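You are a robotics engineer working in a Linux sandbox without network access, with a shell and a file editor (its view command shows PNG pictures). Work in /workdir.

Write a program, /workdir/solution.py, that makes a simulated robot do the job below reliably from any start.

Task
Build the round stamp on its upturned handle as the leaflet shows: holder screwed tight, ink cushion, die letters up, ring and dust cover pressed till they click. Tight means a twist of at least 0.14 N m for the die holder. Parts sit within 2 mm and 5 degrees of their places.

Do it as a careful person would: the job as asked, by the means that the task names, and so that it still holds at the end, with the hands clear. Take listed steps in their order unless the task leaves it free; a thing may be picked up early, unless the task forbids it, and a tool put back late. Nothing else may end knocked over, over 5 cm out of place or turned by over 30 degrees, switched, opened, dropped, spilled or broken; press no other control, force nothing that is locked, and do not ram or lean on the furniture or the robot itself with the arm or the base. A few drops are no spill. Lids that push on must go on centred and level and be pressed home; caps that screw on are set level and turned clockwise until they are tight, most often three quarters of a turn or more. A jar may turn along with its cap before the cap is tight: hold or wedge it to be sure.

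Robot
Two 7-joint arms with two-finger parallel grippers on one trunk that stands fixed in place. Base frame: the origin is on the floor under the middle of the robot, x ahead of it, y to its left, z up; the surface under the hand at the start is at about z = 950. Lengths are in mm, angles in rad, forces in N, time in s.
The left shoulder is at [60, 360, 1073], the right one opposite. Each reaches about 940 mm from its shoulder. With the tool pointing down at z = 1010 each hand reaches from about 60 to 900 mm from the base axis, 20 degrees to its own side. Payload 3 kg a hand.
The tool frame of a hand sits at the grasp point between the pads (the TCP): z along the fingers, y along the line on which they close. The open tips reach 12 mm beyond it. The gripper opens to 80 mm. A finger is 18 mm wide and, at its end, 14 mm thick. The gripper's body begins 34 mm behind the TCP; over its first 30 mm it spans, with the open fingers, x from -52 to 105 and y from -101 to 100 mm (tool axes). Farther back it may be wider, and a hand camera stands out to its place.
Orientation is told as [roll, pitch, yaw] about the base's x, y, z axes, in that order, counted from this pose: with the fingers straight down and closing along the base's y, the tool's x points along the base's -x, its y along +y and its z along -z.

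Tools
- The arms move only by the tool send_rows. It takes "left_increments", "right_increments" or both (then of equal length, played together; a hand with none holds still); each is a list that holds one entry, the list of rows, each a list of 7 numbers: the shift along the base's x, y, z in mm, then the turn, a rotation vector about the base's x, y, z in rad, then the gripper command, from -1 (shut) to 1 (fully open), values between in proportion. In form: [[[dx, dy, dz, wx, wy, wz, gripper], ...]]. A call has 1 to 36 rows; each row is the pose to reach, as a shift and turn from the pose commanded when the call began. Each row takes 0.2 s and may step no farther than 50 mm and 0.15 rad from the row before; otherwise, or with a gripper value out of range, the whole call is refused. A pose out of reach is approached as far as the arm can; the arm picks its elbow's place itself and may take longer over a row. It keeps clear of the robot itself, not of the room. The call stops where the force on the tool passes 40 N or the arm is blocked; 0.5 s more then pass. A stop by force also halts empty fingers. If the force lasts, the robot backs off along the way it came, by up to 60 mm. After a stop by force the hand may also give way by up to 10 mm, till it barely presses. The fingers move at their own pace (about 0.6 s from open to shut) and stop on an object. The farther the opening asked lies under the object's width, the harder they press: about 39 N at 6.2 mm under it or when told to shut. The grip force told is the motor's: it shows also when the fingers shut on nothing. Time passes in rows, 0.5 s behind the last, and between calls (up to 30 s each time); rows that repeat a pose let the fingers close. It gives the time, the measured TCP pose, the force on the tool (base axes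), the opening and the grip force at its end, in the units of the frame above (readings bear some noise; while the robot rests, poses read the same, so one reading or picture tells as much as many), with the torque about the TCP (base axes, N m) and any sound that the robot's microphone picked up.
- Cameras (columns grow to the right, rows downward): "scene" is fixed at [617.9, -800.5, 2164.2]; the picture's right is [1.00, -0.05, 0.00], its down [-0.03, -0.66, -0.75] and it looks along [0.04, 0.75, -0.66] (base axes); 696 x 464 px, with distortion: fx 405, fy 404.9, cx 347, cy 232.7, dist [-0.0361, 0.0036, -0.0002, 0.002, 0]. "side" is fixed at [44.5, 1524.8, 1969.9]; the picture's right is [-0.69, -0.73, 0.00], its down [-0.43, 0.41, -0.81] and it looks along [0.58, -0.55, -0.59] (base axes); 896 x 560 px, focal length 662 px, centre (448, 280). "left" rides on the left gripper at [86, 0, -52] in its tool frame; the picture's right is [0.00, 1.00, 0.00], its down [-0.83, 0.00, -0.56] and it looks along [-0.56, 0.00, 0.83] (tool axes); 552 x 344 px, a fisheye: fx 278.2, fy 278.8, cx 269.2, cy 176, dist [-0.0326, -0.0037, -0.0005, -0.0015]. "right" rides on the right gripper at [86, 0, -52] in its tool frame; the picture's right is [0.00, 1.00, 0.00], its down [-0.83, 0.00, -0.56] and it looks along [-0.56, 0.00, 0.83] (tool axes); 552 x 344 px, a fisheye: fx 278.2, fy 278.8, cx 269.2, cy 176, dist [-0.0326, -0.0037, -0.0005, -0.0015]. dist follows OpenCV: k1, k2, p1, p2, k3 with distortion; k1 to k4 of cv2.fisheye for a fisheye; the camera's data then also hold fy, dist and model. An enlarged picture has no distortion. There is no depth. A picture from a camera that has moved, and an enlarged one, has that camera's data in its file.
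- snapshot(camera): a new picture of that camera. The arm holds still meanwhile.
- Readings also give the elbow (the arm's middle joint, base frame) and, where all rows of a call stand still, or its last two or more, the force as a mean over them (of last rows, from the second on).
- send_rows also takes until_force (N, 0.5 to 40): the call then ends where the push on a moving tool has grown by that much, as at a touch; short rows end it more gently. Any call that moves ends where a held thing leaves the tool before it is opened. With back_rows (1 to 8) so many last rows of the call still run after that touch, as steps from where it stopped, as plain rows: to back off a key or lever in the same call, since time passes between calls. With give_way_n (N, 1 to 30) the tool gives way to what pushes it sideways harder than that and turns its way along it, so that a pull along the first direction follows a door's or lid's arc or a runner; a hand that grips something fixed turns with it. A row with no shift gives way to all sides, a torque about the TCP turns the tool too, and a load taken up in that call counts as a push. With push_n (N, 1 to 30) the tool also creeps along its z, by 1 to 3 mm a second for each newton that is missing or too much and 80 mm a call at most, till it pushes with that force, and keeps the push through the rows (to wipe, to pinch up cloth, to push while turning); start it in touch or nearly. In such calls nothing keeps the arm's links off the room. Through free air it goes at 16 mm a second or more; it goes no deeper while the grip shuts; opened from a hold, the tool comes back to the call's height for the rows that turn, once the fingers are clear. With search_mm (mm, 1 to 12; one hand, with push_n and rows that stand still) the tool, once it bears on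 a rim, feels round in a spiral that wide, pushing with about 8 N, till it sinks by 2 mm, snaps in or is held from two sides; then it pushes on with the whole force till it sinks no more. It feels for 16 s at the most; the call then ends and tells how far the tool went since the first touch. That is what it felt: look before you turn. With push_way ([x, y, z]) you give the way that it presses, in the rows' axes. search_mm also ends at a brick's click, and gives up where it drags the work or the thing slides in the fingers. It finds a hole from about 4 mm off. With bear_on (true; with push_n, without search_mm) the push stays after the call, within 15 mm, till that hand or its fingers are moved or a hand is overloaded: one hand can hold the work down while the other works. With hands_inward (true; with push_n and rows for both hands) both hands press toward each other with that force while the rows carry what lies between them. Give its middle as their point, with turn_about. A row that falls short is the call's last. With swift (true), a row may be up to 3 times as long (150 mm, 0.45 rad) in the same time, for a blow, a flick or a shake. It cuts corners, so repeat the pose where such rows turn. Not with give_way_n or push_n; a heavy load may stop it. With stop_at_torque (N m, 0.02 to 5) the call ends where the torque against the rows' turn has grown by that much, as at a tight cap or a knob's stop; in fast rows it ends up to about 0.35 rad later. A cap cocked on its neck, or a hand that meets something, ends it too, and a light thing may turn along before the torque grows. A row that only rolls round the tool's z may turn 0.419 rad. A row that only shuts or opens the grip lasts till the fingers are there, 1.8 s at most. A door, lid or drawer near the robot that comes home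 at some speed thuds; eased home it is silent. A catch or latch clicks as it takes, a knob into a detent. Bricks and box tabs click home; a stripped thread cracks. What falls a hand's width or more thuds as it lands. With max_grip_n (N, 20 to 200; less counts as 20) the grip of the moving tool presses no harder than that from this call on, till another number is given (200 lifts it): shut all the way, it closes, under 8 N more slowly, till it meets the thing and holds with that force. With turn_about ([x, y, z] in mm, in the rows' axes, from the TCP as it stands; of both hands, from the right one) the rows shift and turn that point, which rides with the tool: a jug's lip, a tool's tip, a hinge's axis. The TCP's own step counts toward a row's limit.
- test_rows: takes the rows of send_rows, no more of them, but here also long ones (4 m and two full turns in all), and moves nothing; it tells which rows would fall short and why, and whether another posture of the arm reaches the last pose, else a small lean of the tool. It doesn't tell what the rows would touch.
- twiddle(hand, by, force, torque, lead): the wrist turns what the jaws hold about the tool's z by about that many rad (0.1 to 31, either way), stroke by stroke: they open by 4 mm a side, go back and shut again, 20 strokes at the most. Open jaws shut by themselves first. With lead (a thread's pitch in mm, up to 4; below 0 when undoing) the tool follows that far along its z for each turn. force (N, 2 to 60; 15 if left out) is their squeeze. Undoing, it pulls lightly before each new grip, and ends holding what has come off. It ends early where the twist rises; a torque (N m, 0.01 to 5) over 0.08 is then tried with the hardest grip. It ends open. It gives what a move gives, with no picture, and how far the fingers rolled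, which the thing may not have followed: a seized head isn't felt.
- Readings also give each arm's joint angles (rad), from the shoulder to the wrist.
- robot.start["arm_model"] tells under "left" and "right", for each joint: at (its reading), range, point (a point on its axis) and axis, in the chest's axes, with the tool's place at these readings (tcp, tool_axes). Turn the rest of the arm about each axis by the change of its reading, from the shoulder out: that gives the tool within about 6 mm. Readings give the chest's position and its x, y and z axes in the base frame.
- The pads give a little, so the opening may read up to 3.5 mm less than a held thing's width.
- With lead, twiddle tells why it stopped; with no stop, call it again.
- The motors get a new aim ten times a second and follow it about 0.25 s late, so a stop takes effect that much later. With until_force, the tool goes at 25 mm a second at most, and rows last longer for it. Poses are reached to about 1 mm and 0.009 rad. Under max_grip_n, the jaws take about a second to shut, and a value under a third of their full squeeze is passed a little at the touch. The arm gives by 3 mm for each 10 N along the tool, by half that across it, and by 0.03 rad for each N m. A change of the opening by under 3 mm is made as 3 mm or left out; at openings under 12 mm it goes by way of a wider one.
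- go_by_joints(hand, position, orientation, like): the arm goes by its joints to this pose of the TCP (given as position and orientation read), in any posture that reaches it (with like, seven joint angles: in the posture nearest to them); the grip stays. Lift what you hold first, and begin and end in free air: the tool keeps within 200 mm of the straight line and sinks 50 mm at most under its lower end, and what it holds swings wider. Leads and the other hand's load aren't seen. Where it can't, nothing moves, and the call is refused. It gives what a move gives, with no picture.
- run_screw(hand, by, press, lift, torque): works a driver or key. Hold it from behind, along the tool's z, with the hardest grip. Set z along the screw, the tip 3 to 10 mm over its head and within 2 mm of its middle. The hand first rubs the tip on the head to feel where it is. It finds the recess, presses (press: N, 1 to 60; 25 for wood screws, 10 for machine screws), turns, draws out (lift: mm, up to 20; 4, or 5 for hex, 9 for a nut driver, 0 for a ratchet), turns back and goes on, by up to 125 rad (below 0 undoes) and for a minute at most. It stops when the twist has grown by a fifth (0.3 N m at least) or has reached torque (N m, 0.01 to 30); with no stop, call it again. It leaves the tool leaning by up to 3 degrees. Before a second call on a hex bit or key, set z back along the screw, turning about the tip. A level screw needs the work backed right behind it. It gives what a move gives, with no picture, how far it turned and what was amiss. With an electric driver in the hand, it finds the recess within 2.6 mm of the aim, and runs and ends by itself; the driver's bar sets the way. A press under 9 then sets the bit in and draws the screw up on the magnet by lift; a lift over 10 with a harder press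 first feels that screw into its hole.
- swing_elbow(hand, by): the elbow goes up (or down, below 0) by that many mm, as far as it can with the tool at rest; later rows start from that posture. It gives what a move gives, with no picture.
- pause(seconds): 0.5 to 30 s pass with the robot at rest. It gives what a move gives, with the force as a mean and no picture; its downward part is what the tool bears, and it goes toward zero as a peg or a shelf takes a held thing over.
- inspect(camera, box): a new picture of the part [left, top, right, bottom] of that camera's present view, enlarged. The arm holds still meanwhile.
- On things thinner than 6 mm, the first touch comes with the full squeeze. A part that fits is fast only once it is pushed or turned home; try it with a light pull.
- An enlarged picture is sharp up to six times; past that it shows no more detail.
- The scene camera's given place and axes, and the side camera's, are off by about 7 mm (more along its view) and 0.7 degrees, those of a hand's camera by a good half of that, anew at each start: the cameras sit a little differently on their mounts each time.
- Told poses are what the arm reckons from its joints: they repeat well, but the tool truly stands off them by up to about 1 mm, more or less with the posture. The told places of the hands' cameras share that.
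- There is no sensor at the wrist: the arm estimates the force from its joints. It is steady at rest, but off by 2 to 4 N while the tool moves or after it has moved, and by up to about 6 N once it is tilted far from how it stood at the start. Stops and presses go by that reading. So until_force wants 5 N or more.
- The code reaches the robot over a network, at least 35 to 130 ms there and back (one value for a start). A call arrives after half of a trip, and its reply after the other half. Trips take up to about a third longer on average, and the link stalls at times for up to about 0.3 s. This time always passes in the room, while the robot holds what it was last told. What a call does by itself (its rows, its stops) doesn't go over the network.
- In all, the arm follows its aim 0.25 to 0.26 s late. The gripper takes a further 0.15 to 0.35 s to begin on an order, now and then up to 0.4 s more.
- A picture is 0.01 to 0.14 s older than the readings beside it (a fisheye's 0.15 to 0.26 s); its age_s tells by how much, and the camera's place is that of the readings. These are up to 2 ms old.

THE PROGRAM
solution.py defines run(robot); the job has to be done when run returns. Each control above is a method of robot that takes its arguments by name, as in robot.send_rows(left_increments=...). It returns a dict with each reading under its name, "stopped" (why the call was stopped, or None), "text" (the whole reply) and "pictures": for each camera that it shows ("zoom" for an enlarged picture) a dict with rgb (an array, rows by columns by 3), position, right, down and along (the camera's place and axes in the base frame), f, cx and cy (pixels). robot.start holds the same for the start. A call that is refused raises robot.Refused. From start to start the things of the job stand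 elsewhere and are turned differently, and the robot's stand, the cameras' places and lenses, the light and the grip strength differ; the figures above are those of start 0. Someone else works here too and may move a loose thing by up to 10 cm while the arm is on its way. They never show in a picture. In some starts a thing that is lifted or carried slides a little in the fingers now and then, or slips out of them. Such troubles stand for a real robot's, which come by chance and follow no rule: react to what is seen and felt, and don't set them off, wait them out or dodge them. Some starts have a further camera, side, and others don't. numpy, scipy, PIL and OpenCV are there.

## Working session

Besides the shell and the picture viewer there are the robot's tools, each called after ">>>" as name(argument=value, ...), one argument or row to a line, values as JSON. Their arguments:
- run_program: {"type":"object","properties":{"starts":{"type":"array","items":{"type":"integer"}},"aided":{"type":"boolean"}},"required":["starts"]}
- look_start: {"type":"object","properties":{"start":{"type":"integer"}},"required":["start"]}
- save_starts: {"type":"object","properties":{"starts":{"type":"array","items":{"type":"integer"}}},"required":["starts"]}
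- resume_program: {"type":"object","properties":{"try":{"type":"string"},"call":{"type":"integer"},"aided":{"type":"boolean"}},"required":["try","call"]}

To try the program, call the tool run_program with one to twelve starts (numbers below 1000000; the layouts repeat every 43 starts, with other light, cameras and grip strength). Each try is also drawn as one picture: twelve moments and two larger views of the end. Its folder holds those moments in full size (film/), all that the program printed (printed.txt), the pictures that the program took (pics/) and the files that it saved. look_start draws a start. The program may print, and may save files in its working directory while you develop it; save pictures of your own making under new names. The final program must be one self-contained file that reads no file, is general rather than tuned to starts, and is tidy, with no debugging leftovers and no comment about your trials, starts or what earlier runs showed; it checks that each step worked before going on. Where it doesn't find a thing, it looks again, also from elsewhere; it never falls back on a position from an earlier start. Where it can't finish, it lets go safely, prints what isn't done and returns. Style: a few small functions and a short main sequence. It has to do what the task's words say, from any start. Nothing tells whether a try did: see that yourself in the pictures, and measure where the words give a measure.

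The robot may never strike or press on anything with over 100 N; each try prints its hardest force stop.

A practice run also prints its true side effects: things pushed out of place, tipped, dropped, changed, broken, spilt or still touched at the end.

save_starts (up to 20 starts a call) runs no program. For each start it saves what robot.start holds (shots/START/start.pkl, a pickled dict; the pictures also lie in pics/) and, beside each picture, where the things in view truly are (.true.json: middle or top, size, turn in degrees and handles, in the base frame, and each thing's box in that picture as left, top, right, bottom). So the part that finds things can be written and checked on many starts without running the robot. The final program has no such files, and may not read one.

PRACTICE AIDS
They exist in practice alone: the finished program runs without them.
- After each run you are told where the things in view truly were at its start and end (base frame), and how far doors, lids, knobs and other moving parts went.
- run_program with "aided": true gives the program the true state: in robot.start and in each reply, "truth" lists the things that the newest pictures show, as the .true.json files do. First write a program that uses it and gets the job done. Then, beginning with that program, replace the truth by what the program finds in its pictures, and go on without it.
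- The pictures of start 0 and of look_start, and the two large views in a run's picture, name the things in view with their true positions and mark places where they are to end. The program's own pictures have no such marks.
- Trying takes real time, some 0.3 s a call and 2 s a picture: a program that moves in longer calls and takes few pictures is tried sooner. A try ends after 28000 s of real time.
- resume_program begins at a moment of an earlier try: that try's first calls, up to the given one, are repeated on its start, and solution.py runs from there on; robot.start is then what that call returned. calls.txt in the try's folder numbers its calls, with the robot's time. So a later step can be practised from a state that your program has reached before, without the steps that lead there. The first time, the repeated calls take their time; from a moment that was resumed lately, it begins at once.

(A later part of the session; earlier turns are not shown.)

```bash
cd /workdir && for s in 9 14; do grep -B14 "do not come to rest" runs/039_start$s/log.txt | cut -c1-150; echo; done;  awk '($1>660 && $1<795)' runs/039_start8/log.txt | grep "^ *[0-9]" | grep -v "until\|grip" | cut -c1-120
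```

```text
 338.4 r grip die holder [ 430.6  -27.1 1179.5] lean [1.56 0.  ] yaw=3.14 w 43.0 F [-7.1  2.7 -1.4] j [ 1.95 -1.35 -1.19] 
 340.3 l   back from [ 430.1    0.1 1180.1]
 351.0 r #59 hold die holder share [0.85] off=[-1.05 -0.03  0.01] z=[-0. -0. -1.] w=43.0 err=[-0.62  0.06 -0.36] ttilt=0 
 351.0 r #60 look handle share [0.86] at=[398.69  41.96 949.76] d=[-0.32 -0.73 -0.24] tilt=0.0 err=[-0.31 -0.04 -0.24] ttilt=0
 355.0 r   inexact [-0.18  0.72  0.33]
 358.8 r   send 17 until=6 p [ 399.3   41.1 1034.8] yaw=1.69 F [-0.9 -0.3 -0.7] Tz 0.15 w 43.0 STOP row 16  
 360.2 r   send 4 until=7 p [ 399.2   41.3 1034.8] yaw=1.69 F [-2.1 -1.7  5.4] Tz 0.14 w 43.0  
 360.2 r lower True (59, array([ 0.41,  0.44, 58.73]))
 360.2 r before handle [399.0, 42.0, 982.0] -79.0 holder [399.0, 42.0, 1021.0] 169.0 rel 248.0
 364.4 r   send 18 push_=15 p [ 398.2   42.4 1033.8] yaw=0.13 F [-1.8 -1.1 13.8] Tz 0.08 w 43.0  
 368.2 r   back from [ 398.    42.  1031.9]
 372.9 r #62 look die holder share [0.84] at=[ 398.69   42.25 1008.32] d=[-0.41 -0.15  4.55] tilt=0.0 err=[-0.31  0.25 -0.43] ttilt=0
 385.2 r   send 8 until=6 p [ 398.8   42.2 1032.8] yaw=4.04 F [-2.1 -0.2 -0.9] Tz 0.22 w 46.9 STOP row 7 ( 
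 386.8 r   send 5 until=7 p [ 398.8   42.2 1032.6] yaw=4.04 F [-3.  -1.5  4.8] Tz 0.21 w 47.1  
!! the fingers do not come to rest on the flange of the die holder; looking again

 300.9 r   send 8 until=6 p [ 354.7  -46.8 1031.4] yaw=3.98 F [-0.5  0.9  1.4] Tz 0.25 w 47.0 STOP row 5 ( 
 302.3 r   send 5 until=7 p [ 354.   -46.6 1031.3] yaw=3.98 F [-0.5  0.1  2.1] Tz 0.18 w 47.0 STOP row 4 ( 
 304.3 r grip die holder [ 353.9  -46.5 1031.4] lean [0. 0.] yaw=3.98 w 42.8 F [-0.7  0.1  1.5] j [ 0.95 -0.31 -0.13] 
 306.1 r   send 6 push_=30 p [ 354.7  -45.6 1031.5] yaw=3.98 F [-5.1 -6.1 29.7] Tz 0.16 w 42.8  
 309.9 r   send 12 push_=30 p [ 355.7  -43.2 1030.5] yaw=-0.72 F [-2.7  6.5 29.5] Tz 0.07 w 42.8  
 309.9 r stroke handle [357.0, -44.0, 982.0] -151.0 holder [357.0, -44.0, 1019.0] 147.0 rel 298.0
 323.7 r   send 8 until=6 p [ 356.1  -42.9 1030.5] yaw=3.99 F [-1.2 -0.6  0.8] Tz -0.01 w 46.8 STOP row 6 ( 
 325.1 r   send 5 until=7 p [ 356.   -43.  1030.5] yaw=3.99 F [-0.4  0.1  1.7] Tz 0.0 w 46.8 STOP row 4 ( 
 326.9 r grip die holder [ 355.9  -42.9 1030.7] lean [0. 0.] yaw=3.99 w 42.8 F [-0.7  0.7  1.1] j [ 0.95 -0.3  -0.13] 
 328.7 r   send 6 push_=30 p [ 356.4  -42.5 1030.6] yaw=3.99 F [-5.7 -6.  29.9] Tz 0.01 w 42.8  
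 332.6 r   send 12 push_=30 p [ 357.6  -39.5 1030.1] yaw=-0.71 F [-0.4  6.4 29.1] Tz 0.13 w 42.8  
 332.6 r stroke handle [360.0, -40.0, 983.0] -167.0 holder [360.0, -41.0, 1018.0] -123.0 rel 44.0
 346.4 r   send 8 until=6 p [ 358.1  -38.9 1029.5] yaw=3.99 F [0.1 0.6 1.1] Tz 0.16 w 46.8 STOP row 7 ( 
 347.9 r   send 5 until=7 p [ 358.1  -39.2 1029.4] yaw=3.99 F [-0.9  1.7  7. ] Tz 0.15 w 46.8  
!! the fingers do not come to rest on the flange of the die holder; looking again

 668.0 r   send 6 push_=30 p [ 335.3  -30.1 1028.4] yaw=4.07 F [-3.6 -4.7 29.4] Tz 0.19 w 42.3  
 672.1 r   send 12 push_=30 p [ 337.8  -30.7 1028.6] yaw=-0.63 F [ 4.9 -4.7 28.8] Tz 0.2 w 42.7  
 672.1 r stroke handle [340.0, -31.0, 982.0] 54.0 holder [339.0, -31.0, 1017.0] 20.0 rel 326.0
 691.8 r   send 6 push_=30 p [ 338.7  -29.5 1028.3] yaw=4.06 F [-3.1 -7.  30.8] Tz 0.27 w 42.7  
 693.2 r   send 4 p [ 340.8  -28.7 1028.4] yaw=3.67 F [ 3.7 -0.9 31.9] Tz 0.16 w 42.7  
 695.1 r   send 4 p [ 341.   -28.5 1028.4] yaw=3.28 F [-0.1  0.7  3.8] Tz 0.09 w 42.7 STOP row 4 (right hand): the force
 695.1 r wring False handle [341.0, -28.0, 982.0] 12.0 holder [341.0, -28.0, 1016.0] -26.0 rel 322.0
 712.9 r   send 6 push_=30 p [ 341.7  -27.3 1028.2] yaw=4.06 F [-3.9 -5.5 29.8] Tz 0.22 w 42.3  
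 714.3 r   send 4 p [ 344.2  -26.2 1028.2] yaw=3.68 F [ 4.  -0.2 32.4] Tz 0.26 w 42.7  
 715.7 r   send 4 p [ 344.4  -26.1 1028.1] yaw=3.29 F [ 3.8 -3.5 35.5] Tz 0.16 w 42.7  
 717.1 r   send 4 p [ 345.4  -27.4 1028.2] yaw=2.90 F [ 3.9 -4.2 37.1] Tz 0.34 w 42.7  
 718.8 r   send 4 p [ 345.1  -27.6 1028.3] yaw=2.51 F [1.5 0.6 1. ] Tz -0.06 w 42.7 STOP row 4 (right hand): the force o
 718.8 r wring False handle [345.0, -27.0, 982.0] -77.0 holder [345.0, -27.0, 1016.0] -115.0 rel 322.0
 737.0 r   send 6 push_=30 p [ 346.4  -26.6 1028.5] yaw=4.06 F [-4.5 -6.3 30.4] Tz 0.23 w 42.3  
 738.4 r   send 4 p [ 349.   -25.2 1028.5] yaw=3.68 F [ 4.8 -2.1 30.2] Tz 0.4 w 42.7  
 739.8 r   send 4 p [ 349.9  -26.5 1028.4] yaw=3.29 F [ 4.8 -5.8 34.9] Tz 0.34 w 42.7  
 741.5 r   send 4 p [ 349.7  -26.6 1028.5] yaw=2.91 F [ 0.3  0.1 -0.2] Tz 0.26 w 42.7 STOP row 4 (right hand): the force
 741.5 r wring False handle [349.0, -26.0, 982.0] -143.0 holder [349.0, -26.0, 1016.0] 179.0 rel 322.0
 759.4 r   send 6 push_=30 p [ 350.4  -25.9 1028.5] yaw=4.06 F [-4.7 -7.2 29.4] Tz 0.15 w 42.7  
 760.8 r   send 4 p [ 353.5  -24.5 1028.2] yaw=3.68 F [ 4.5 -1.1 33.5] Tz 0.22 w 42.7  
 762.3 r   send 4 p [ 354.   -25.4 1028.4] yaw=3.29 F [ 6.8 -3.7 35.3] Tz 0.19 w 42.7  
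 763.7 r   send 4 p [ 354.   -26.4 1028.4] yaw=2.89 F [ 6.9 -6.2 36.7] Tz 0.41 w 42.7  
 764.9 r   send 4 p [ 353.5  -26.5 1028.3] yaw=2.76 F [ 1.4 -0.3  2.2] Tz 0.13 w 42.7 STOP row 3 (right hand): the force
 764.9 r wring False handle [353.0, -26.0, 982.0] 142.0 holder [353.0, -26.0, 1016.0] 104.0 rel 322.0
 783.2 r   send 6 push_=30 p [ 354.3  -25.7 1028.4] yaw=4.06 F [-4.3 -7.  29.2] Tz 0.01 w 42.7  
 784.7 r   send 4 p [ 356.9  -24.4 1028.4] yaw=3.68 F [ 3.6 -2.2 32.1] Tz 0.27 w 42.7  
 786.1 r   send 4 p [ 356.9  -24.1 1028.4] yaw=3.29 F [ 1.3 -1.7 37. ] Tz 0.43 w 42.7  
 787.5 r   send 4 p [ 357.5  -25.7 1028.2] yaw=2.90 F [ 5.1 -3.6 34.8] Tz 0.31 w 42.7  
 788.9 r   send 4 p [ 357.6  -26.2 1028.3] yaw=2.51 F [ 7.  -4.3 36.4] Tz 0.18 w 42.7  
 788.9 r wring True handle [359.0, -27.0, 982.0] 53.0 holder [359.0, -27.0, 1016.0] 15.0 rel 322.0
 794.8 r   back from [ 354.8  -26.5 1029.7]
```

```bash
cd /workdir; cat src/d_hand.py
```

```text
# ---------------------------------------------------------------- the hands

class Hand:
    """One arm with its gripper and its camera. load is the part that it carries, held that part's pose in the tool."""

    def __init__(self, robot, side):
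        self.robot, self.side, self.reading = robot, side, robot.start
        self.outward = Y if side == 'left' else -Y
        self.shoulder = np.add(robot.start['chest position'], robot.start['arm_model'][side]['point'][1])
        self.home = Pose.of_tool(X * 300 + self.outward * 400 + UP * (CEILING + 35), -self.outward[1] * np.pi / 2)
        self.opening, self.mount, self.load, self.held, self.clicked = 80, None, None, None, False
        self.misses, self.bumps = [], []  # where a look found nothing, and the grips that did not work

    def read(self, name):
        return np.array(self.reading[f'{self.side}_{name}'], float)

    @property
    def pose(self):
        turned = Rotation.from_euler('xyz', self.read('orientation'))
        return Pose(self.read('position'), turned.as_matrix() @ FINGERS_DOWN)

    def middle_yaw(self, at):
        """The yaw at which the wrist stands in the middle of its range when the tool is at this place."""
        away = at - self.shoulder
        return np.arctan2(away[1], away[0]) - 0.82 * self.outward[1]

    def attitude(self, pose):
        """A tool pose's lean (a level rotation vector) and its yaw within the wrist's range."""
        lean = swing(-UP, pose.z)
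        ahead = -turn(-lean) @ pose.axes[:, 0]
        middle = self.middle_yaw(pose.at)
        return lean, middle + (np.arctan2(ahead[1], ahead[0]) - middle + np.pi) % (2 * np.pi) - np.pi

    def between(self, start, goal, step=40):
        """Poses along a straight move, with the wrist turning the way that it can."""
        a, b = (np.r_[pose.at, *self.attitude(pose)] for pose in (start, goal))
        count = int(max(length((b - a)[:3]) / step, length((b - a)[3:]) / 0.13)) + 1
        return [Pose.of_tool(c[:3], c[6], c[3:6]) for c in np.linspace(a, b, count + 1)[1:]]

    def rise(self):
        return self.pose + UP * (self.home.at[2] - self.pose.at[2])

    def rolled(self, by, step=0.4):
        """Poses along a turn round the tool's own axis, anticlockwise as seen from behind."""
        here = self.pose
        return [here * Pose(np.zeros(3), turn(-UP * a)) for a in np.linspace(0, by, int(abs(by) / step) + 2)[1:]]

    def level(self, at):
        """The tool pose that points inward, level, with the camera below."""
        return Pose.of_tool(at, -self.outward[1] * np.pi / 2, -self.outward[1] * X * np.pi / 2)

    def holding(self, place, yaw=None):
        """The tool pose that rests the load on a place: upright if it is held by its top, else as it is held."""
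        axes = Pose.of_tool(place, self.middle_yaw(place) if yaw is None else yaw).axes
        if self.held.z[2] < -0.5:
            axes = turn(swing(axes @ self.held.z, UP)) @ axes
        return Pose(self.load.resting(place, axes @ self.held.z).at - axes @ self.held.at, axes)

    def command(self, control, **arguments):
        try:
            self.reading = control(**arguments)
        except self.robot.Refused as refusal:
            raise Stuck(f'the {self.side} hand refused a move: {refusal}') from None

    def send(self, poses, **options):
        """Plays the poses as rows. Tells why the call was stopped, if it was."""
        here = self.pose
        rows = [np.r_[pose.at - here.at, turn_vector(pose.axes @ here.axes.T), self.opening / 40 - 1].tolist()
                for pose in poses]
        self.command(self.robot.send_rows, **{f'{self.side}_increments': [rows]}, **options)
        self.clicked |= bool(re.search('heard.*(snap|click)', self.reading['text']))
        if self.load and self.read('grip_width') < self.load.width - 9:
            part, self.load = self.load, None
            raise Stuck(f'the {part.name} is not in the fingers')
        return self.reading['stopped']

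    def play(self, poses, **options):
        """Plays any number of poses and rests at the last. Tells whether it was stopped on the way."""
        calls = np.array_split(np.array(poses + poses[-1:] * 2), len(poses) // 22 + 1)
        return any(self.send(some, **options) for some in calls)

    def move(self, *goals):
        if self.play([pose for leg in zip((self.pose, *goals), goals) for pose in self.between(*leg)]):
            raise Stuck(f'the {self.side} hand was stopped: {self.reading["stopped"]}')
        if length(self.pose.at - goals[-1].at) > 12:
            raise Stuck(f'the {self.side} hand did not get there')

    def move_exactly(self, goal):
        for _ in range(3):
            self.move(goal)
            if length((self.pose.at - goal.at) * [1, 1, 0.4]) < 0.4:
                break

    def go_home(self, *bends):
        """Parks the hand and raises its elbow, which wanders outward over many moves."""
        self.move(*bends, self.home)
        self.command(self.robot.swing_elbow, hand=self.side, by=300)

    def draw_back(self, by):
        self.move(self.pose + -by * self.pose.z)

    def feel(self, goal, step=1.5):
        """Moves slowly toward the goal. Tells whether it met something; it goes on once after a first touch."""
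        return all(self.play(self.between(self.pose, goal, step), until_force=force) for force in (6, 7))

    def push(self, force, poses):
        return self.send(poses, push_n=force, push_way=[0, 0, -1])

    def unload(self):
        for _ in range(4):
            if self.read('ft_force')[2] > 5:
                self.send([self.pose + UP * 0.33 * (self.read('ft_force')[2] - 1)] * 2)

    def set_opening(self, opening):
        self.opening = opening
        self.send([self.pose] * 5)

    def shut_on(self, part, width):
        self.set_opening(0)
        if not width - 9 < self.read('grip_width') < width + 2:
            self.set_opening(width + 16)
            raise Stuck(f'the fingers did not get a proper hold of the {part.name}')

    def pick(self, part, pose, grip, width):
        """Closes in on a part and takes hold of it, a little less deep if the finger tips meet something."""
        self.bumps.append(grip)
        self.feel(grip, 3)
        short = (grip.at - self.pose.at) @ grip.z
        if short > (2.5 if part.soft else 5.5):
            raise Stuck(f'the fingers met something beside the {part.name}')
        if short > 1.2 or self.read('ft_force') @ grip.z < -4:
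            grip += -(short + 0.7) * grip.z
        self.move_exactly(grip)
        self.shut_on(part, width)
        self.bumps.pop()
        self.load, self.held = part, grip.inverse() * pose

    def release(self, gap=16):
        self.unload()
        self.load = None
        self.set_opening(min(self.read('grip_width') + gap, 80))

    def enlarge(self, box):
        return self.robot.inspect(camera=self.side, box=[int(edge) for edge in box])['pictures']['zoom']

    def picture(self, point, radius):
        """An enlarged picture of what lies within the radius of a point."""
        lens = self.robot.start['pictures'][self.side]
        seen = (self.pose * (self.mount or CAMERA)).inverse()(point)
        middle = [lens['cx'], lens['cy']] + lens['f'] * angle(seen, UP) * unit(seen[:2])
        half, size = max(lens['f'] * np.arctan(radius / length(seen)), 46), np.array(lens['rgb'].shape[1::-1])
        middle = np.clip(middle, 0, size)
        return self.enlarge(np.r_[np.maximum(middle - half, 0), np.minimum(middle + half, size)])

    def view(self, picture, tool=None):
        return View(picture, tool or self.pose, self.mount, self.read('grip_width'))

    def calibrate(self):
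        """Finds how the camera sits from the open fingers, over other ground if they are not made out at first."""
        for _ in range(4):
            share, self.mount = camera_mount(self.picture(self.pose(UP * 3), 72))
            if share > 0.75:
                return
            self.mount = None
            self.move(self.pose + (X - self.outward) * 30)
        raise Stuck(f'the {self.side} camera does not make out its fingers')

    def look_for(self, part, guess, *rests):
        """The pose of a part that is about where it is guessed to be; rests are ways that it may lie if not level."""
        middle = guess(part.middle)
        view = self.view(self.picture(middle, max(part.radius, part.height / 2) + 20))
        shifts = np.vstack([level_grid(12, 1) + unit(middle - view.eye) * depth for depth in (-8, -4, 0, 4, 8)])
        fits = [fit(part.outline, [part.centred(middle, up) for up in ups], shifts, view, FREE if rests else LEVEL)
                for ups in rests or [[UP]]]
        if part is DIE:
            lettered = view.shows_letters(max(fits, key=first)[1](part.middle) + UP * part.height / 2)
            fits = [(share * (lettered == (pose.z[2] > 0)), pose) for share, pose in fits]
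        share, pose = max(fits, key=first)
        level = refine(part.outline, part.centred(pose(part.middle), UP * np.sign(pose.z[2])), [view], LEVEL)
        share, pose = max((share - 0.03, pose), level, key=first) if share else (0, pose)
        if share < part.least_share:
            self.misses.append((part, middle))
            raise Stuck(f'the {part.name} is not where it was')
        return pose

    def check_hold(self):
        """Sees how the load really sits in the fingers, which squash it if it is soft."""
        part, middle = self.load, self.held(self.load.middle)
        view = self.view(self.picture(self.pose(middle), max(part.radius, part.height / 2) + 14), ORIGIN)
        squash = np.clip((view.opening + 1.3) / part.width, 0.95, 1) if part.soft else 1

        def outline(eye):
            points, directions, weights = part.outline(eye)
            return points * [1, squash, 1], directions, weights

        tilts = np.arctan2(*self.held.z[::2]) + np.arange(-3, 4) * 0.13
        guesses = [Pose(middle * [1, 0, 1], turn(Y * tilt)) * Pose.standing(-part.middle) for tilt in tilts]
        share, held = fit(outline, guesses, level_grid(9, 0.75)[:, [0, 2, 1]], view, PINCHED)
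        if share < part.least_share - 0.1:
            raise Stuck(f'the {part.name} is not made out in the fingers')
        self.held = held
```

```bash
cd /workdir; cat src/g_job.py
```

```text
# ---------------------------------------------------------------- moving about and handling parts

STATIONS = {'right': ((380, 100), (600, 120)), 'left': ((400, 170), (600, 210))}  # ahead and outward


class Bench:
    """The hands, the room and the stamp so far: the parts that are built in, and where its foot stands."""

    def __init__(self, robot):
        self.hands = [Hand(robot, 'right'), Hand(robot, 'left')]
        self.room, self.stamp, self.built, self.handled, self.surveys = None, None, [], set(), 0

    @property
    def top(self):
        """The uppermost of the hard parts that are built in."""
        return [part for part in self.built if not part.soft][-1]

    def other(self, hand):
        return self.hands[hand is self.hands[0]]

    def where(self, part):
        if part not in self.room.poses:
            raise Stuck(f'the {part.name} is nowhere to be seen')
        return self.room.poses[part]

    def note_stamp(self, foot):
        self.stamp = foot
        self.room.poses.update({part: Pose.standing(foot + UP * part.seat) for part in self.built})

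    def park(self, hand):
        if length(hand.pose.at - hand.home.at) > 20:
            hand.go_home(free_bend(self.room, hand, hand.home) if self.room else hand.rise())

    def travel(self, hand, goal):
        self.park(self.other(hand))
        hand.move(free_bend(self.room, hand, goal), goal)

    def photograph(self, hand):
        """Four views from the corners of each of a hand's stations, which lie elsewhere in each survey."""
        stations, aside = [], cylindrical(30 * bool(self.surveys), 0, 2.4 * self.surveys)
        for ahead, out in STATIONS[hand.side]:
            stations.append([])
            for x, y in ((0, 0), (0, 60), (60, 60), (60, 0)):
                at = X * (ahead + x) + hand.outward * (out + y) + UP * (CEILING + 20) + aside
                hand.move(Pose.of_tool(at, np.pi, -0.55 * Y))
                if not hand.mount:
                    hand.calibrate()
                stations[-1].append(hand.view(hand.enlarge([40, 0, 500, 344])))
        hand.go_home()
        return stations

    def survey(self, part):
        """Finds the loose parts, the stamp and all else on the counter. part is the one whose turn it is."""
        for hand in self.hands:
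            hand.opening = 80
            self.park(hand)
        stations = [station for hand in self.hands for station in self.photograph(hand)]
        self.surveys += 1
        sought = {self.top: [(COUNTER + self.top.seat, [UP])]} if self.built else {}
        sought |= {loose: [(COUNTER + 10, [UP])] for loose in PARTS if loose not in self.built}
        if part in self.handled:
            sought[part].append((COUNTER + part.seat + 5, [UP]) if self.built else (COUNTER + 10, TOPPLED))
        self.room = Room(stations, sought, [miss for hand in self.hands for miss in hand.misses])
        if self.built:
            self.relocate_stamp(part)

    def relocate_stamp(self, part):
        """Takes the place on which the stamp's top, its last known place and a part that lies that high agree best."""
        top, fallen = ([pose.at[:2] for its, pose in self.room.poses.items()
                        if its is which and pose.at[2] > COUNTER + its.seat - 15] for which in (self.top, part))
        places = np.array(top + [self.stamp[:2]] + fallen)
        self.note_stamp(np.r_[max(places, key=lambda place: sum(length(places - place) < 35)), COUNTER])

    def line_up(self, part):
        """Brings a hand over a loose part and looks at it closely. Gives that hand and its grip."""
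        as_seen = UPRIGHT @ self.where(part).axes.T
        rests = [UPRIGHT, part.fallen, as_seen] if part in self.handled else [UPRIGHT]
        for hand in self.hands:
            if abs(hand.read('joint angles')[2]) > 0.5:  # the upper arm has twisted
                self.park(hand)
        hand, grip = best_grip(self.room, self.hands, part)
        for _ in range(4):
            hand.opening = grip_width(part, self.where(part)) + 16
            self.travel(hand, grip + HOVER)
            looked = hand.pose
            self.room.poses[part] = hand.look_for(part, self.where(part), *rests)
            hand, grip = best_grip(self.room, self.hands, part)
            if length((grip + HOVER).at - looked.at) < 25 and length(turn_vector(grip.axes @ looked.axes.T)) < 0.45:
                return hand, grip
        raise Stuck(f'no steady view of the {part.name}')

    def sits_on_stamp(self, part):
        """Whether a hard part sits level and low on the stamp. It is looked for there if it was seen nowhere else."""
        landed = self.stamp + UP * part.lands
        if length((self.room.poses.setdefault(part, Pose.standing(landed)).at - landed) / [10, 10, 20]) > 1:
            return False
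        self.line_up(part)
        return angle(self.where(part).z, UP) < 0.08 and self.where(part).at[2] < landed[2] + 2.5

    def take(self, part):
        """Picks up a part. Gives the hand that then holds it by its top."""
        hand, grip = self.line_up(part)
        pose = self.where(part)
        self.handled.add(part)
        hand.opening = grip_width(part, pose) + 16
        hand.move(grip + UP * 33)
        hand.pick(part, pose, grip, grip_width(part, pose))
        del self.room.poses[part]
        hand.move(grip + UP * 45)
        return hand if pose.z[2] > 0.5 else self.hand_over(hand)

    def hand_over(self, giver):
        """Passes a fallen part to the other hand, which takes it by its top with crossed fingers."""
        taker, part = self.other(giver), giver.load
        places = [np.array([x, 0, COUNTER + z]) for z in (190, 230, 270, 310) for x in (430, 380)]
        place = max(places, key=lambda at: min(1.5, *(
            leeway(self.room, hand, [hand.level(at)], gripper_balls(80), part).min() for hand in self.hands)))
        self.travel(giver, giver.level(place))
        giver.check_hold()
        pose = giver.pose * giver.held
        grip = min(grips(part, pose), key=lambda grip: 5 * abs(grip.axes[:, 1] @ giver.pose.axes[:, 1])
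                   + abs(taker.attitude(grip)[1] - taker.middle_yaw(place)))
        taker.opening = part.width + 16
        ready = grip + -100 * grip.z
        taker.move(free_bend(self.room, taker, ready), ready, grip + -33 * grip.z)
        taker.pick(part, pose, grip, part.width)
        giver.release()
        giver.draw_back(80)
        return taker

    def put_down(self, hand, near):
        part, place = hand.load, self.room.free_place(near)
        self.travel(hand, hand.holding(place + UP * 35))
        with suppress(Stuck):
            hand.check_hold()
        hand.move(hand.holding(place + UP * 12))
        hand.feel(hand.holding(place - UP * 12))
        self.room.poses[part] = hand.pose * hand.held
        hand.release()
        hand.draw_back(60)

    def visit(self, part):
        """Brings the nearer hand over a hard part on the stamp and sees where that is. Gives the hand and its pose."""
        hand = min(self.hands, key=lambda hand: length(hand.pose.at - self.stamp))
        guess = Pose.standing(self.stamp + UP * part.seat)
        self.travel(hand, Pose.of_tool(guess(UP * (part.height + 55)), hand.middle_yaw(guess.at)))
        pose = hand.look_for(part, guess)
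        self.note_stamp(np.r_[pose.at[:2], self.stamp[2]])
        return hand, pose

    def back_off(self):
        """Draws the hands clear and sets down what they carry."""
        for hand in sorted(self.hands, key=lambda hand: bool(hand.load)):
            if hand.load and not self.other(hand).load:
                self.put_down(hand, hand.pose.at * [1, 1, 0] + UP * COUNTER)
            elif hand.pose.at[2] < CEILING:
                hand.release()
                hand.draw_back(50)


# ---------------------------------------------------------------- the steps

SWEEP = 2.35  # how far the wrist turns to either side of its middle
THREAD = 4 * 2 * np.pi
FLANGE = 12.2  # how high over the holder's foot its flange ends


def stand_handle(bench):
    """Stands the handle where a hand can turn round it."""
    hand = bench.take(HANDLE)
    bench.put_down(hand, np.array([350, -50, COUNTER]))
    bench.note_stamp(hand.look_for(HANDLE, bench.where(HANDLE)).at)


def lower_on(bench, hand):
    """Looks at the load and at the stamp, and lowers the one on the other. Tells whether it went on."""
    part, top = hand.load, bench.top
    above = UP * (max(done.seat + done.height for done in bench.built) + 14)
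    over = hand.holding(bench.stamp + above)
    bench.travel(hand, over + -55 * unit(over.axes[:, 0] * [1, 1, 0]))
    hand.check_hold()
    bench.note_stamp(hand.look_for(top, bench.where(top)).at - UP * top.seat)
    hand.move_exactly(hand.holding(bench.stamp + above))
    hand.feel(hand.holding(bench.stamp + UP * (part.lands - 3)))
    if (hand.pose * hand.held).at[2] < bench.stamp[2] + part.lands + 1.8:
        return True
    hand.move(hand.holding(bench.stamp + above))
    return False


def set_on(bench, part):
    """Sets a part on the stamp. The holder gets a first turn, so that its thread takes."""
    hand = bench.take(part)
    for attempt in range(4):
        if part.clear and attempt == 2:  # its two ends look alike, so it may be upside down
            hand.held *= Pose(UP * part.height, turn(Y * np.pi))
            hand = bench.hand_over(hand)
        if lower_on(bench, hand):
            break
    else:
        raise Stuck(f'the {part.name} does not go on the stamp')
    foot = (hand.pose * hand.held).at
    if part is HOLDER:
        hand.push(15, [hand.holding(foot, hand.middle_yaw(foot) - max(by, 0)) for by in np.arange(-5, 13) * 0.13])
    bench.note_stamp(np.r_[foot[:2], bench.stamp[2]])
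    hand.release()
    hand.draw_back(30)


def wring(hand):
    """Turns on under the firmest push that the arm keeps up, which holds the handle on the counter meanwhile."""
    firm = 0
    for _ in range(11):
        deeper = np.clip(0.4 * (36 - hand.read('ft_force')[2]), -1, 2.5)
        if hand.send([pose + -UP * deeper for pose in hand.rolled(-0.39, 0.1)]):
            return False
        firm += hand.read('ft_force')[2] > 34.5
        if firm == 3:
            return True
    return False


def tighten(bench):
    """Screws the holder down stroke by stroke, pushing so that the handle stays. Tells whether it is home and tight."""
    hand, pose = bench.visit(HOLDER)
    at, yaw = pose(UP * (FLANGE + TIP)), hand.middle_yaw(pose.at) + SWEEP
    hand.opening = HOLDER.width + 16
    hand.move(Pose.of_tool(at + UP * 22, yaw))
    turned, sunk, tight = 0, 0, False
    while not tight and turned < 2.5 * THREAD:
        hand.play(hand.rolled(yaw - hand.attitude(hand.pose)[1]))
        hand.move_exactly(Pose.of_tool(at + UP * 4, yaw))
        hand.set_opening(HOLDER.width + 3)
        if not hand.feel(hand.pose + -UP * 8) or abs(hand.pose.at[2] - at[2]) > 3:
            raise Stuck('the fingers do not come to rest on the flange of the die holder')
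        hand.shut_on(HOLDER, HOLDER.width)
        hand.push(30, [hand.pose] * 6)
        if turned > 1.1 * THREAD and sunk < 0.5:
            tight = wring(hand)
        else:
            hand.push(30, hand.rolled(-2 * SWEEP))
        turned, sunk = turned + 2 * SWEEP, at[2] - hand.pose.at[2]
        at = hand.pose.at
        bench.note_stamp(np.r_[at[:2], bench.stamp[2]])
        hand.release()
        hand.move(hand.pose + UP * 4)
    hand.draw_back(30)
    return tight and bench.visit(HOLDER)[1].at[2] < bench.stamp[2] + HOLDER.seat + 1.6


def press(bench, part):
    """Presses a part down with the finger tips, a soft one lightly, a hard one till it clicks. Tells if it is home."""
    hand, _ = bench.visit(HOLDER if part.soft else part)
    top = bench.stamp + UP * (part.seat + part.height)
    if part is DIE and not hand.view(hand.picture(top, 30)).shows_letters(top):
        return False
    hand.opening, at = 0 if part.soft else 38, top + UP * TIP
    for yaw in hand.middle_yaw(at) + np.array([0, np.pi / 2]):
        hand.move(Pose.of_tool(at + UP * 22, yaw))
        hand.feel(Pose.of_tool(at - UP * 4, yaw))
        if not part.soft:
            hand.push(30, [hand.pose] * 10)
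            hand.unload()
        proud = hand.pose.at[2] - at[2]
        hand.draw_back(30)
        if -2.5 < proud < 1.5 and (part.soft or any(hand.clicked for hand in bench.hands)):
            return True
    return False


def build_in(bench, part):
    """A part that has slipped from the fingers may have fallen into its place already."""
    if part is HANDLE:
        return stand_handle(bench)
    with suppress(Stuck):
        if part in bench.handled and part.soft and press(bench, part):
            return
    if part not in bench.handled or part.soft or not bench.sits_on_stamp(part):
        set_on(bench, part)
    if not (tighten(bench) if part is HOLDER else press(bench, part)):
        raise Stuck(f'the {part.name} is not home')


def accomplish(bench, part):
    """Builds a part in. After any trouble it backs off, looks over the whole counter and tries again."""
    for hand in bench.hands:
        hand.clicked = False
    for attempt in range(7):
        try:
            if attempt:
                bench.back_off()
            if attempt or not bench.room:
                bench.survey(part)
            build_in(bench, part)
            bench.built.append(part)
            bench.note_stamp(bench.stamp)
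            return True
        except Stuck as trouble:
            print(f'{trouble}; looking again')
    return False


def run(robot):
    bench = Bench(robot)
    if not all(accomplish(bench, part) for part in PARTS):
        print('Not built in:', ', '.join(part.name for part in PARTS if part not in bench.built))
        with suppress(Stuck):
            bench.back_off()
    for hand in bench.hands:
        with suppress(Stuck):
            bench.park(hand)
```

```bash
cd /workdir; cat dev/x_log.py; cat dev/sumlog.py; grep -n "stopped\|force" runs/039_start8/log.txt | head -5; ls runs | tail -8
```

```text
import pickle, time, functools
np.set_printoptions(precision=2, suppress=True, linewidth=220)
TRUTH = {}
LONG = {'handle': 'stamp handle', 'die holder': 'die holder', 'ink cushion': 'ink cushion', 'rubber die': 'rubber die', 'retaining ring': 'retaining ring', 'dust cover': 'dust cover'}
COUNT = [0]
LAST = {}
_print = print
def log(*a):
    with open('log.txt', 'a') as f: _print(*a, file=f)
def print(*a):
    log('!!', *a); _print(f"{LAST.get('t', 0):.0f}", *a)
def wrap(cls, name, after):
    f = getattr(cls, name) if cls else globals()[name]
    @functools.wraps(f)
    def g(*a, **k):
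        try: r = f(*a, **k)
        except Stuck as e:
            after(e, *a, **k); raise
        after(r, *a, **k); return r
    if cls: setattr(cls, name, g)
    else: globals()[name] = g
def _enlarge(self, box):
    rep = self.robot.inspect(camera=self.side, box=[int(e) for e in box])
    for t in rep.get('truth') or []: TRUTH[t['name']] = t
    LAST['pic'] = rep['pictures']['zoom']; COUNT[0] += 1; LAST['shares'] = []
    return rep['pictures']['zoom']
Hand.enlarge = _enlarge
def keep(h, kind, part, guess, res):
    pic = LAST['pic']; m = h.mount or CAMERA
    pickle.dump(dict(kind=kind, part=part.name, side=h.side, pic={k: pic[k] for k in ('rgb', 'f', 'cx', 'cy')}, at=h.pose.at, axes=h.pose.axes, mount=(m.at, m.axes), opening=float(h.read('grip_width')),
        guess=(guess.at, guess.axes) if guess else None, res=(res.at, res.axes) if isinstance(res, Pose) else None, truth=dict(TRUTH)), open(f'{COUNT[0]:03d}_{kind}_{part.name.split()[-1]}.pkl', 'wb'))
def err(part, pose):
    t = TRUTH.get(LONG[part.name])
    return f"err={pose(part.middle) - t['centre']} ttilt={t['tilt']}" if t else ''
_fit = fit
def fit(*a):
    r = _fit(*a); LAST['shares'].append(r[0]); return r
def T(h): return f"{h.reading['t']:6.1f} {h.side[0]}"
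def _look(r, h, part, guess, *rests):
    keep(h, 'look', part, guess, r)
    log(T(h), f'#{COUNT[0]} look', part.name, 'share', np.array(LAST['shares']), r if isinstance(r, Stuck) else f"at={r.at} d={r(part.middle)-guess(part.middle)} tilt={np.degrees(angle(r.z, UP)):.1f} {err(part, r)}")
wrap(Hand, 'look_for', _look)
def _hold(r, h):
    keep(h, 'hold', h.load, None, h.held)
    log(T(h), f'#{COUNT[0]} hold', h.load.name, 'share', np.array(LAST['shares']), f"off={h.held.at-UP*(TIP+h.load.tips)} z={h.held.z} w={h.read('grip_width')} {err(h.load, h.pose*h.held)}", r or '')
wrap(Hand, 'check_hold', _hold)
def _send(r, h, poses, **o):
    LAST['t'] = h.reading['t']; LAST['n'] = LAST.get('n', 0) + 1
    extra = [l for l in h.reading['text'].split('\n') if l.startswith('heard') or 'out of reach' in l]
    if o or r or extra or h.read('ft_force')[2] > 25:
        log(T(h), '  send', len(poses), *[f'{k[:5]}={v}' for k, v in o.items() if k != 'push_way'], 'p', h.pose.at, f"yaw={h.attitude(h.pose)[1]:.2f}", 'F', h.read('ft_force'), 'Tz', h.read('torque')[2], 'w', h.read('grip_width'),
            'STOP ' + str(h.reading['stopped'] or r)[11:(18 if 'until_force' in o else 140)] if r else '', extra or '')
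wrap(Hand, 'send', _send)
wrap(Hand, 'shut_on', lambda r, h, part, w: log(T(h), 'grip', part.name, h.pose.at, 'lean', h.attitude(h.pose)[0][:2], f"yaw={h.attitude(h.pose)[1]:.2f}", 'w', h.read('grip_width'), 'F', h.read('ft_force'), 'j', h.read('joint angles')[:3], r or ''))
wrap(Hand, 'move_exactly', lambda r, h, goal: length((h.pose.at - goal.at)[:2]) > 0.7 and log(T(h), '  inexact', h.pose.at - goal.at))
wrap(None, 'lower_on', lambda r, b, h: log(T(h), 'lower', r, h.load and (h.load.lands, (h.pose*h.held).at-b.stamp)))
_Room = Room.__init__
def _room(self, stations, sought, misses):
    pickle.dump(dict(sought={p.name: v for p, v in sought.items()}, truth=dict(TRUTH), stations=[[dict(pic=dict(rgb=np.uint8(np.round(np.exp(v.log) - 20)), f=v.f, cx=v.centre[0], cy=v.centre[1]), at=v.tool.at, axes=v.tool.axes,
        mount=((v.tool.inverse() * v.camera).at, (v.tool.inverse() * v.camera).axes), opening=float(v.opening)) for v in s] for s in stations]), open(f'{COUNT[0]:03d}_survey.pkl', 'wb'))
    _Room(self, stations, sought, misses)
    log(f"{LAST['t']:6.1f} survey", *[f"{p.name.split()[-1]}={v.at.round()}/{np.degrees(angle(v.z, UP)):.0f}" for p, v in self.poses.items()])
Room.__init__ = _room
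def rel(h, tag):
    if h.robot.start.get('truth'):
        h.picture(h.pose(UP * 40), 90); a, b = TRUTH['stamp handle'], TRUTH['die holder']
        log(T(h), tag, 'handle', a['centre'], a['yaw'], 'holder', b['centre'], b['yaw'], 'rel', (b['yaw'] - a['yaw']) % 360)
_push = Hand.push
def _p(h, force, poses):
    if force == 15: rel(h, 'before')
    r = _push(h, force, poses)
    if len(poses) == 12: rel(h, 'stroke')
    return r
Hand.push = _p
wrap(None, 'wring', lambda r, h: rel(h, f'wring {r}'))
_db = Hand.draw_back
def _d(h, by):
    log(T(h), '  back from', h.pose.at); _db(h, by)
Hand.draw_back = _d
wrap(None, 'accomplish', lambda r, b, part: log(f"{LAST['t']:6.1f} == {part.name} {r} stamp {b.stamp}"))
import resource
_run0 = run
def run(robot):
    _run0(robot)
    log('END', 'rss', resource.getrusage(resource.RUSAGE_SELF).ru_maxrss // 1024, 'cpu', round(time.process_time()))
import sys,re,glob
for d in sys.argv[1:]:
    L=open(d+'/log.txt').read().split('\n'); print('=====',d)
    rel=[l.split('rel')[-1].strip() for l in L if ' before handle' in l or ' wring ' in l]
    print('rel',rel,'snaps',sum('snap' in l for l in L),'strokes',sum('send 12 push' in l for l in L))
    for l in L:
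        if 'not in the fingers' in l and 'send' in l: continue
        if l.startswith(('!!','END','DROP','sits','press','  TRUE')) or 'False' in l or ('STOP' in l and 'until=' not in l) or 'thud' in l or 'out of' in l or 'inexact' in l and max(map(abs,map(float,re.findall(r'-?[\d.]+',l.split('inexact')[1]))))>1.2: print(l[:230])
        m=re.search(r'err=\[(.*?)\]',l)
        if m:
            e=list(map(float,m[1].split()))
            if max(abs(e[0]),abs(e[1]))>1.5 or abs(e[2])>2.2: print(l[:230])
    print(' '.join(l.split('==')[0].strip()+l.split('==')[1].split('stamp')[0].replace(' True','') for l in L if '==' in l))
108: 695.1 r   send 4 p [ 341.   -28.5 1028.4] yaw=3.28 F [-0.1  0.7  3.8] Tz 0.09 w 42.7 STOP row 4 (right hand): the force on the tool passed its limit at 40 N (the readings are from after the stop); the commanded pose is  
117: 718.8 r   send 4 p [ 345.1  -27.6 1028.3] yaw=2.51 F [1.5 0.6 1. ] Tz -0.06 w 42.7 STOP row 4 (right hand): the force on the tool passed its limit at 40 N (the readings are from after the stop); the commanded pose is  
125: 741.5 r   send 4 p [ 349.7  -26.6 1028.5] yaw=2.91 F [ 0.3  0.1 -0.2] Tz 0.26 w 42.7 STOP row 4 (right hand): the force on the tool passed its limit at 41 N (the readings are from after the stop); the commanded pose is  
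134: 764.9 r   send 4 p [ 353.5  -26.5 1028.3] yaw=2.76 F [ 1.4 -0.3  2.2] Tz 0.13 w 42.7 STOP row 3 (right hand): the force on the tool passed its limit at 40 N (the readings are from after the stop); the commanded pose is  
037_start4
037_start6
038_start4
038_start6
039_start11
039_start14
039_start8
039_start9
```

```bash
cd /workdir; cat src/a_head.py src/b_parts.py
```

```text
"""Builds the round stamp on its upturned handle. Lengths are in mm, angles in rad, forces in N."""
import re
from contextlib import suppress
from dataclasses import dataclass
from itertools import product
from operator import itemgetter

import cv2
import numpy as np
from scipy import ndimage
from scipy.spatial import cKDTree
from scipy.spatial.transform import Rotation

X, Y, UP = np.eye(3)
FINGERS_DOWN = np.diag([-1.0, 1.0, -1.0])
TIP = 12.8  # how far the finger tips reach beyond the TCP
COUNTER = 950.0
CEILING = COUNTER + 300  # the hands pass over everything at this height
first = itemgetter(0)


class Stuck(Exception):
    """A step that did not work."""


# ---------------------------------------------------------------- geometry

def length(v):
    return np.linalg.norm(v, axis=-1)


def unit(v):
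    return v / np.maximum(length(v), 1e-9)[..., None]


def turn(vector):
    return Rotation.from_rotvec(vector).as_matrix()


def turn_vector(matrix):
    return Rotation.from_matrix(matrix).as_rotvec()


def angle(a, b):
    return np.arctan2(length(np.cross(a, b)), np.dot(a, b))


def swing(a, b):
    """The shortest turn that takes direction a to direction b, as a rotation vector."""
    axis = np.cross(a, b)
    return angle(a, b) * (unit(axis) if length(axis) > 1e-6 else X)


def cylindrical(r, z, around):
    return np.stack(np.broadcast_arrays(r * np.cos(around), r * np.sin(around), z), -1)


def level_grid(span, step):
    steps = np.arange(-int(span / step), int(span / step) + 1) * step
    return np.array(list(product(steps, steps, [0.0])))


@dataclass
class Pose:
    """A point and three axes (the columns). A part's point is the middle of its foot, its z points to its top."""
    at: np.ndarray
    axes: np.ndarray

    @staticmethod
    def standing(at, up=UP):
        return Pose(np.array(at, float), turn(swing(UP, up)))

    @staticmethod
    def of_tool(at, yaw, lean=(0, 0, 0)):
        return Pose(np.array(at, float), turn(lean) @ turn(UP * yaw) @ FINGERS_DOWN)

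    @property
    def z(self):
        return self.axes[:, 2]

    def __call__(self, points):
        return self.at + np.asarray(points) @ self.axes.T

    def __mul__(self, other):
        return Pose(self(other.at), self.axes @ other.axes)

    def __add__(self, shift):
        return Pose(self.at + shift, self.axes)

    def inverse(self):
        return Pose(-self.at @ self.axes, self.axes.T)


ORIGIN = Pose.standing([0, 0, 0])


# ---------------------------------------------------------------- the parts

UPRIGHT = np.array([cylindrical(np.sin(tilt), np.cos(tilt), 2 * np.pi * k / count)
                    for tilt, count in ((0, 1), (0.17, 6), (0.34, 12)) for k in range(count)])
TOPPLED = cylindrical(0.98, -0.19, np.arange(24) * np.pi / 12)


class Part:
    """A turned part.

    tone: its brightness, redness and blueness beside the counter's.
    lands, seat: how high over the stamp's foot its own foot is when it is set on, and when it is home.
    width, tips: how wide it is in a grip from the top, and how high over its foot the finger tips then end.
    profile: (radius, height, sharp corner), from the middle of the foot round to the top.
    fallen: the ways that its axis may point after a fall.
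    least_share: how much of its outline a close picture has to show.
    """

    def __init__(self, name, tone, lands, seat, width, tips, profile,
                 fallen=-UPRIGHT, least_share=0.62, soft=False, clear=False):
        self.name, self.tone, self.lands, self.seat, self.width, self.tips = name, tone, lands, seat, width, tips
        self.fallen, self.least_share, self.soft, self.clear = fallen, least_share, soft, clear
        self.corners, self.sharp = np.array(profile, float)[:, :2], np.array(profile)[:, 2] > 0
        self.radius, self.height = self.corners.max(0)
        self.middle = UP * self.height / 2
        sides = np.roll(self.corners, -1, 0) - self.corners
        self.normals = unit(sides[:, ::-1] * [1, -1])
        solid = np.zeros((700, 300), np.uint8)
        cv2.fillPoly(solid, [np.int32(self.corners * 10 + [0, 10])], 1)
        self.solid = cv2.erode(solid, np.ones((5, 5))) > 0
        self.rims = np.array([(k, a) for k, (r, _) in enumerate(self.corners)
                              for a in np.linspace(0, 2 * np.pi, int(r * 2.5), endpoint=False)])
        self.walls = np.array([(k, *(self.corners[k] + side * t)) for k, side in enumerate(sides)
                               for n in [int(length(side) / 2)] for t in (np.arange(n) + 0.5) / max(n, 1)])

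    def facing(self, side, points, eye):
        radial = unit(points * [1, 1, 0])
        normal = radial * self.normals[side, :1] + UP * self.normals[side, 1:]
        return (normal * (eye - points)).sum(1) > 0

    def in_sight(self, points, eye):
        march = points[:, None] + unit(eye - points)[:, None] * np.arange(0.8, 66, 1.3)[:, None]
        r, z = np.hypot(march[..., 0], march[..., 1]), march[..., 2]
        return ~self.solid[np.clip(z * 10 + 10, 0, 699).astype(int), np.minimum(r * 10, 299).astype(int)].any(1)

    def outline(self, eye):
        """Points, directions and weights of the edges seen from the eye, all in the part's own frame."""
        k, around = self.rims[:, 0].astype(int), self.rims[:, 1]
        rim = cylindrical(*self.corners[k].T, around)
        before, after = self.facing(k - 1, rim, eye), self.facing(k, rim, eye)
        weights = np.where(before != after, 1.0, 0.5 * (before & self.sharp[k]))
        k, r, z = np.tile(self.walls, (2, 1)).T
        out, up = self.normals[k.astype(int)].T
        grazing = (out * r - up * (eye[2] - z)) / (out * np.hypot(*eye[:2]) + 1e-9)
        flank = np.arctan2(eye[1], eye[0]) + np.arccos(np.clip(grazing, -1, 1)) * np.repeat([1, -1], len(self.walls))
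        points = np.vstack([rim, cylindrical(r, z, flank)])
        directions = np.vstack([cylindrical(1, 0, around + np.pi / 2), cylindrical(-up, out, flank)])
        weights = np.r_[weights, abs(grazing) < 0.97]
        keep = np.flatnonzero(weights)
        weights[keep] *= self.in_sight(points[keep], eye)
        if self.clear:
            weights[:len(rim)] = np.maximum(weights[:len(rim)], 0.25 * self.sharp[self.rims[:, 0].astype(int)])
        keep = weights > 0
        return points[keep], directions[keep], weights[keep]

    def centred(self, middle, up):
        return Pose.standing(middle - up * self.height / 2, up)

    def resting(self, place, up=UP):
        """The part's pose when it rests on a place with its axis along up."""
        lift = -(self.corners @ [-length(up[:2]), up[2]]).min()
        return Pose.standing(place + UP * lift - up * [1, 1, 0] * self.height / 2, up)


HANDLE = Part('handle', (-0.86, 0.41, -0.25), 0, 0, 30, 42, [
    (0, 0, 0), (22, 0, 0), (22.7, 1, 0), (22.7, 14, 0), (18.9, 21, 0), (12.3, 28, 0), (11.1, 40, 0), (14.7, 50, 0),
    (15, 54, 1), (4, 54, 1), (4, 63, 0), (3, 64, 1), (0, 64, 0)], fallen=TOPPLED, least_share=0.7)
HOLDER = Part('die holder', (-1.45, -0.06, 0.08), 59, 54, 44, 13.5, [
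    (4.2, 0, 1), (20, 0, 0), (27, 2, 1), (27, 12.2, 1), (22, 12.2, 1), (22, 23.8, 1), (21.3, 24.5, 1),
    (20.2, 24.5, 1), (19.5, 23.6, 1), (19.5, 13, 1), (0, 13, 0), (0, 11, 0), (4.2, 11, 0)])
CUSHION = Part('ink cushion', (-0.66, 0.24, 0.88), 76, 67, 38, 2.5, [
    (0, 0, 0), (18.6, 0, 1), (19, 0.4, 0), (19, 6.6, 1), (18.6, 7, 0), (0, 7, 0)], fallen=UPRIGHT, soft=True)
DIE = Part('rubber die', (-0.57, 0.72, -0.16), 76.5, 74, 38, 1.4, [
    (0, 0, 0), (18.6, 0, 1), (19, 0.4, 0), (19, 4.1, 1), (17, 4.1, 1), (17, 7.8, 0), (16.4, 8.6, 1), (15.1, 8.6, 1),
    (0, 8.5, 0)], soft=True)
RING = Part('retaining ring', (-0.76, -0.34, 0.59), 67.5, 66.2, 49, 5.8, [
    (22.8, 0, 1), (27, 0, 1), (27, 3.9, 1), (24.5, 3.9, 1), (24.5, 14, 1), (23.8, 14.8, 1), (17.5, 14.8, 1),
    (17.5, 13, 1), (22.2, 13, 0), (22.2, 0.6, 0)])
COVER = Part('dust cover', (-0.14, -0.07, 0.06), 71.5, 70, 54, 7.5, [
    (25.6, 0, 0), (27, 0, 1), (27, 16.8, 1), (26, 17.8, 1), (0, 17.8, 0), (0, 15.8, 0), (24.8, 15.8, 1),
    (24.8, 0.9, 1)], least_share=0.5, clear=True)
PARTS = (HANDLE, HOLDER, CUSHION, DIE, RING, COVER)
```

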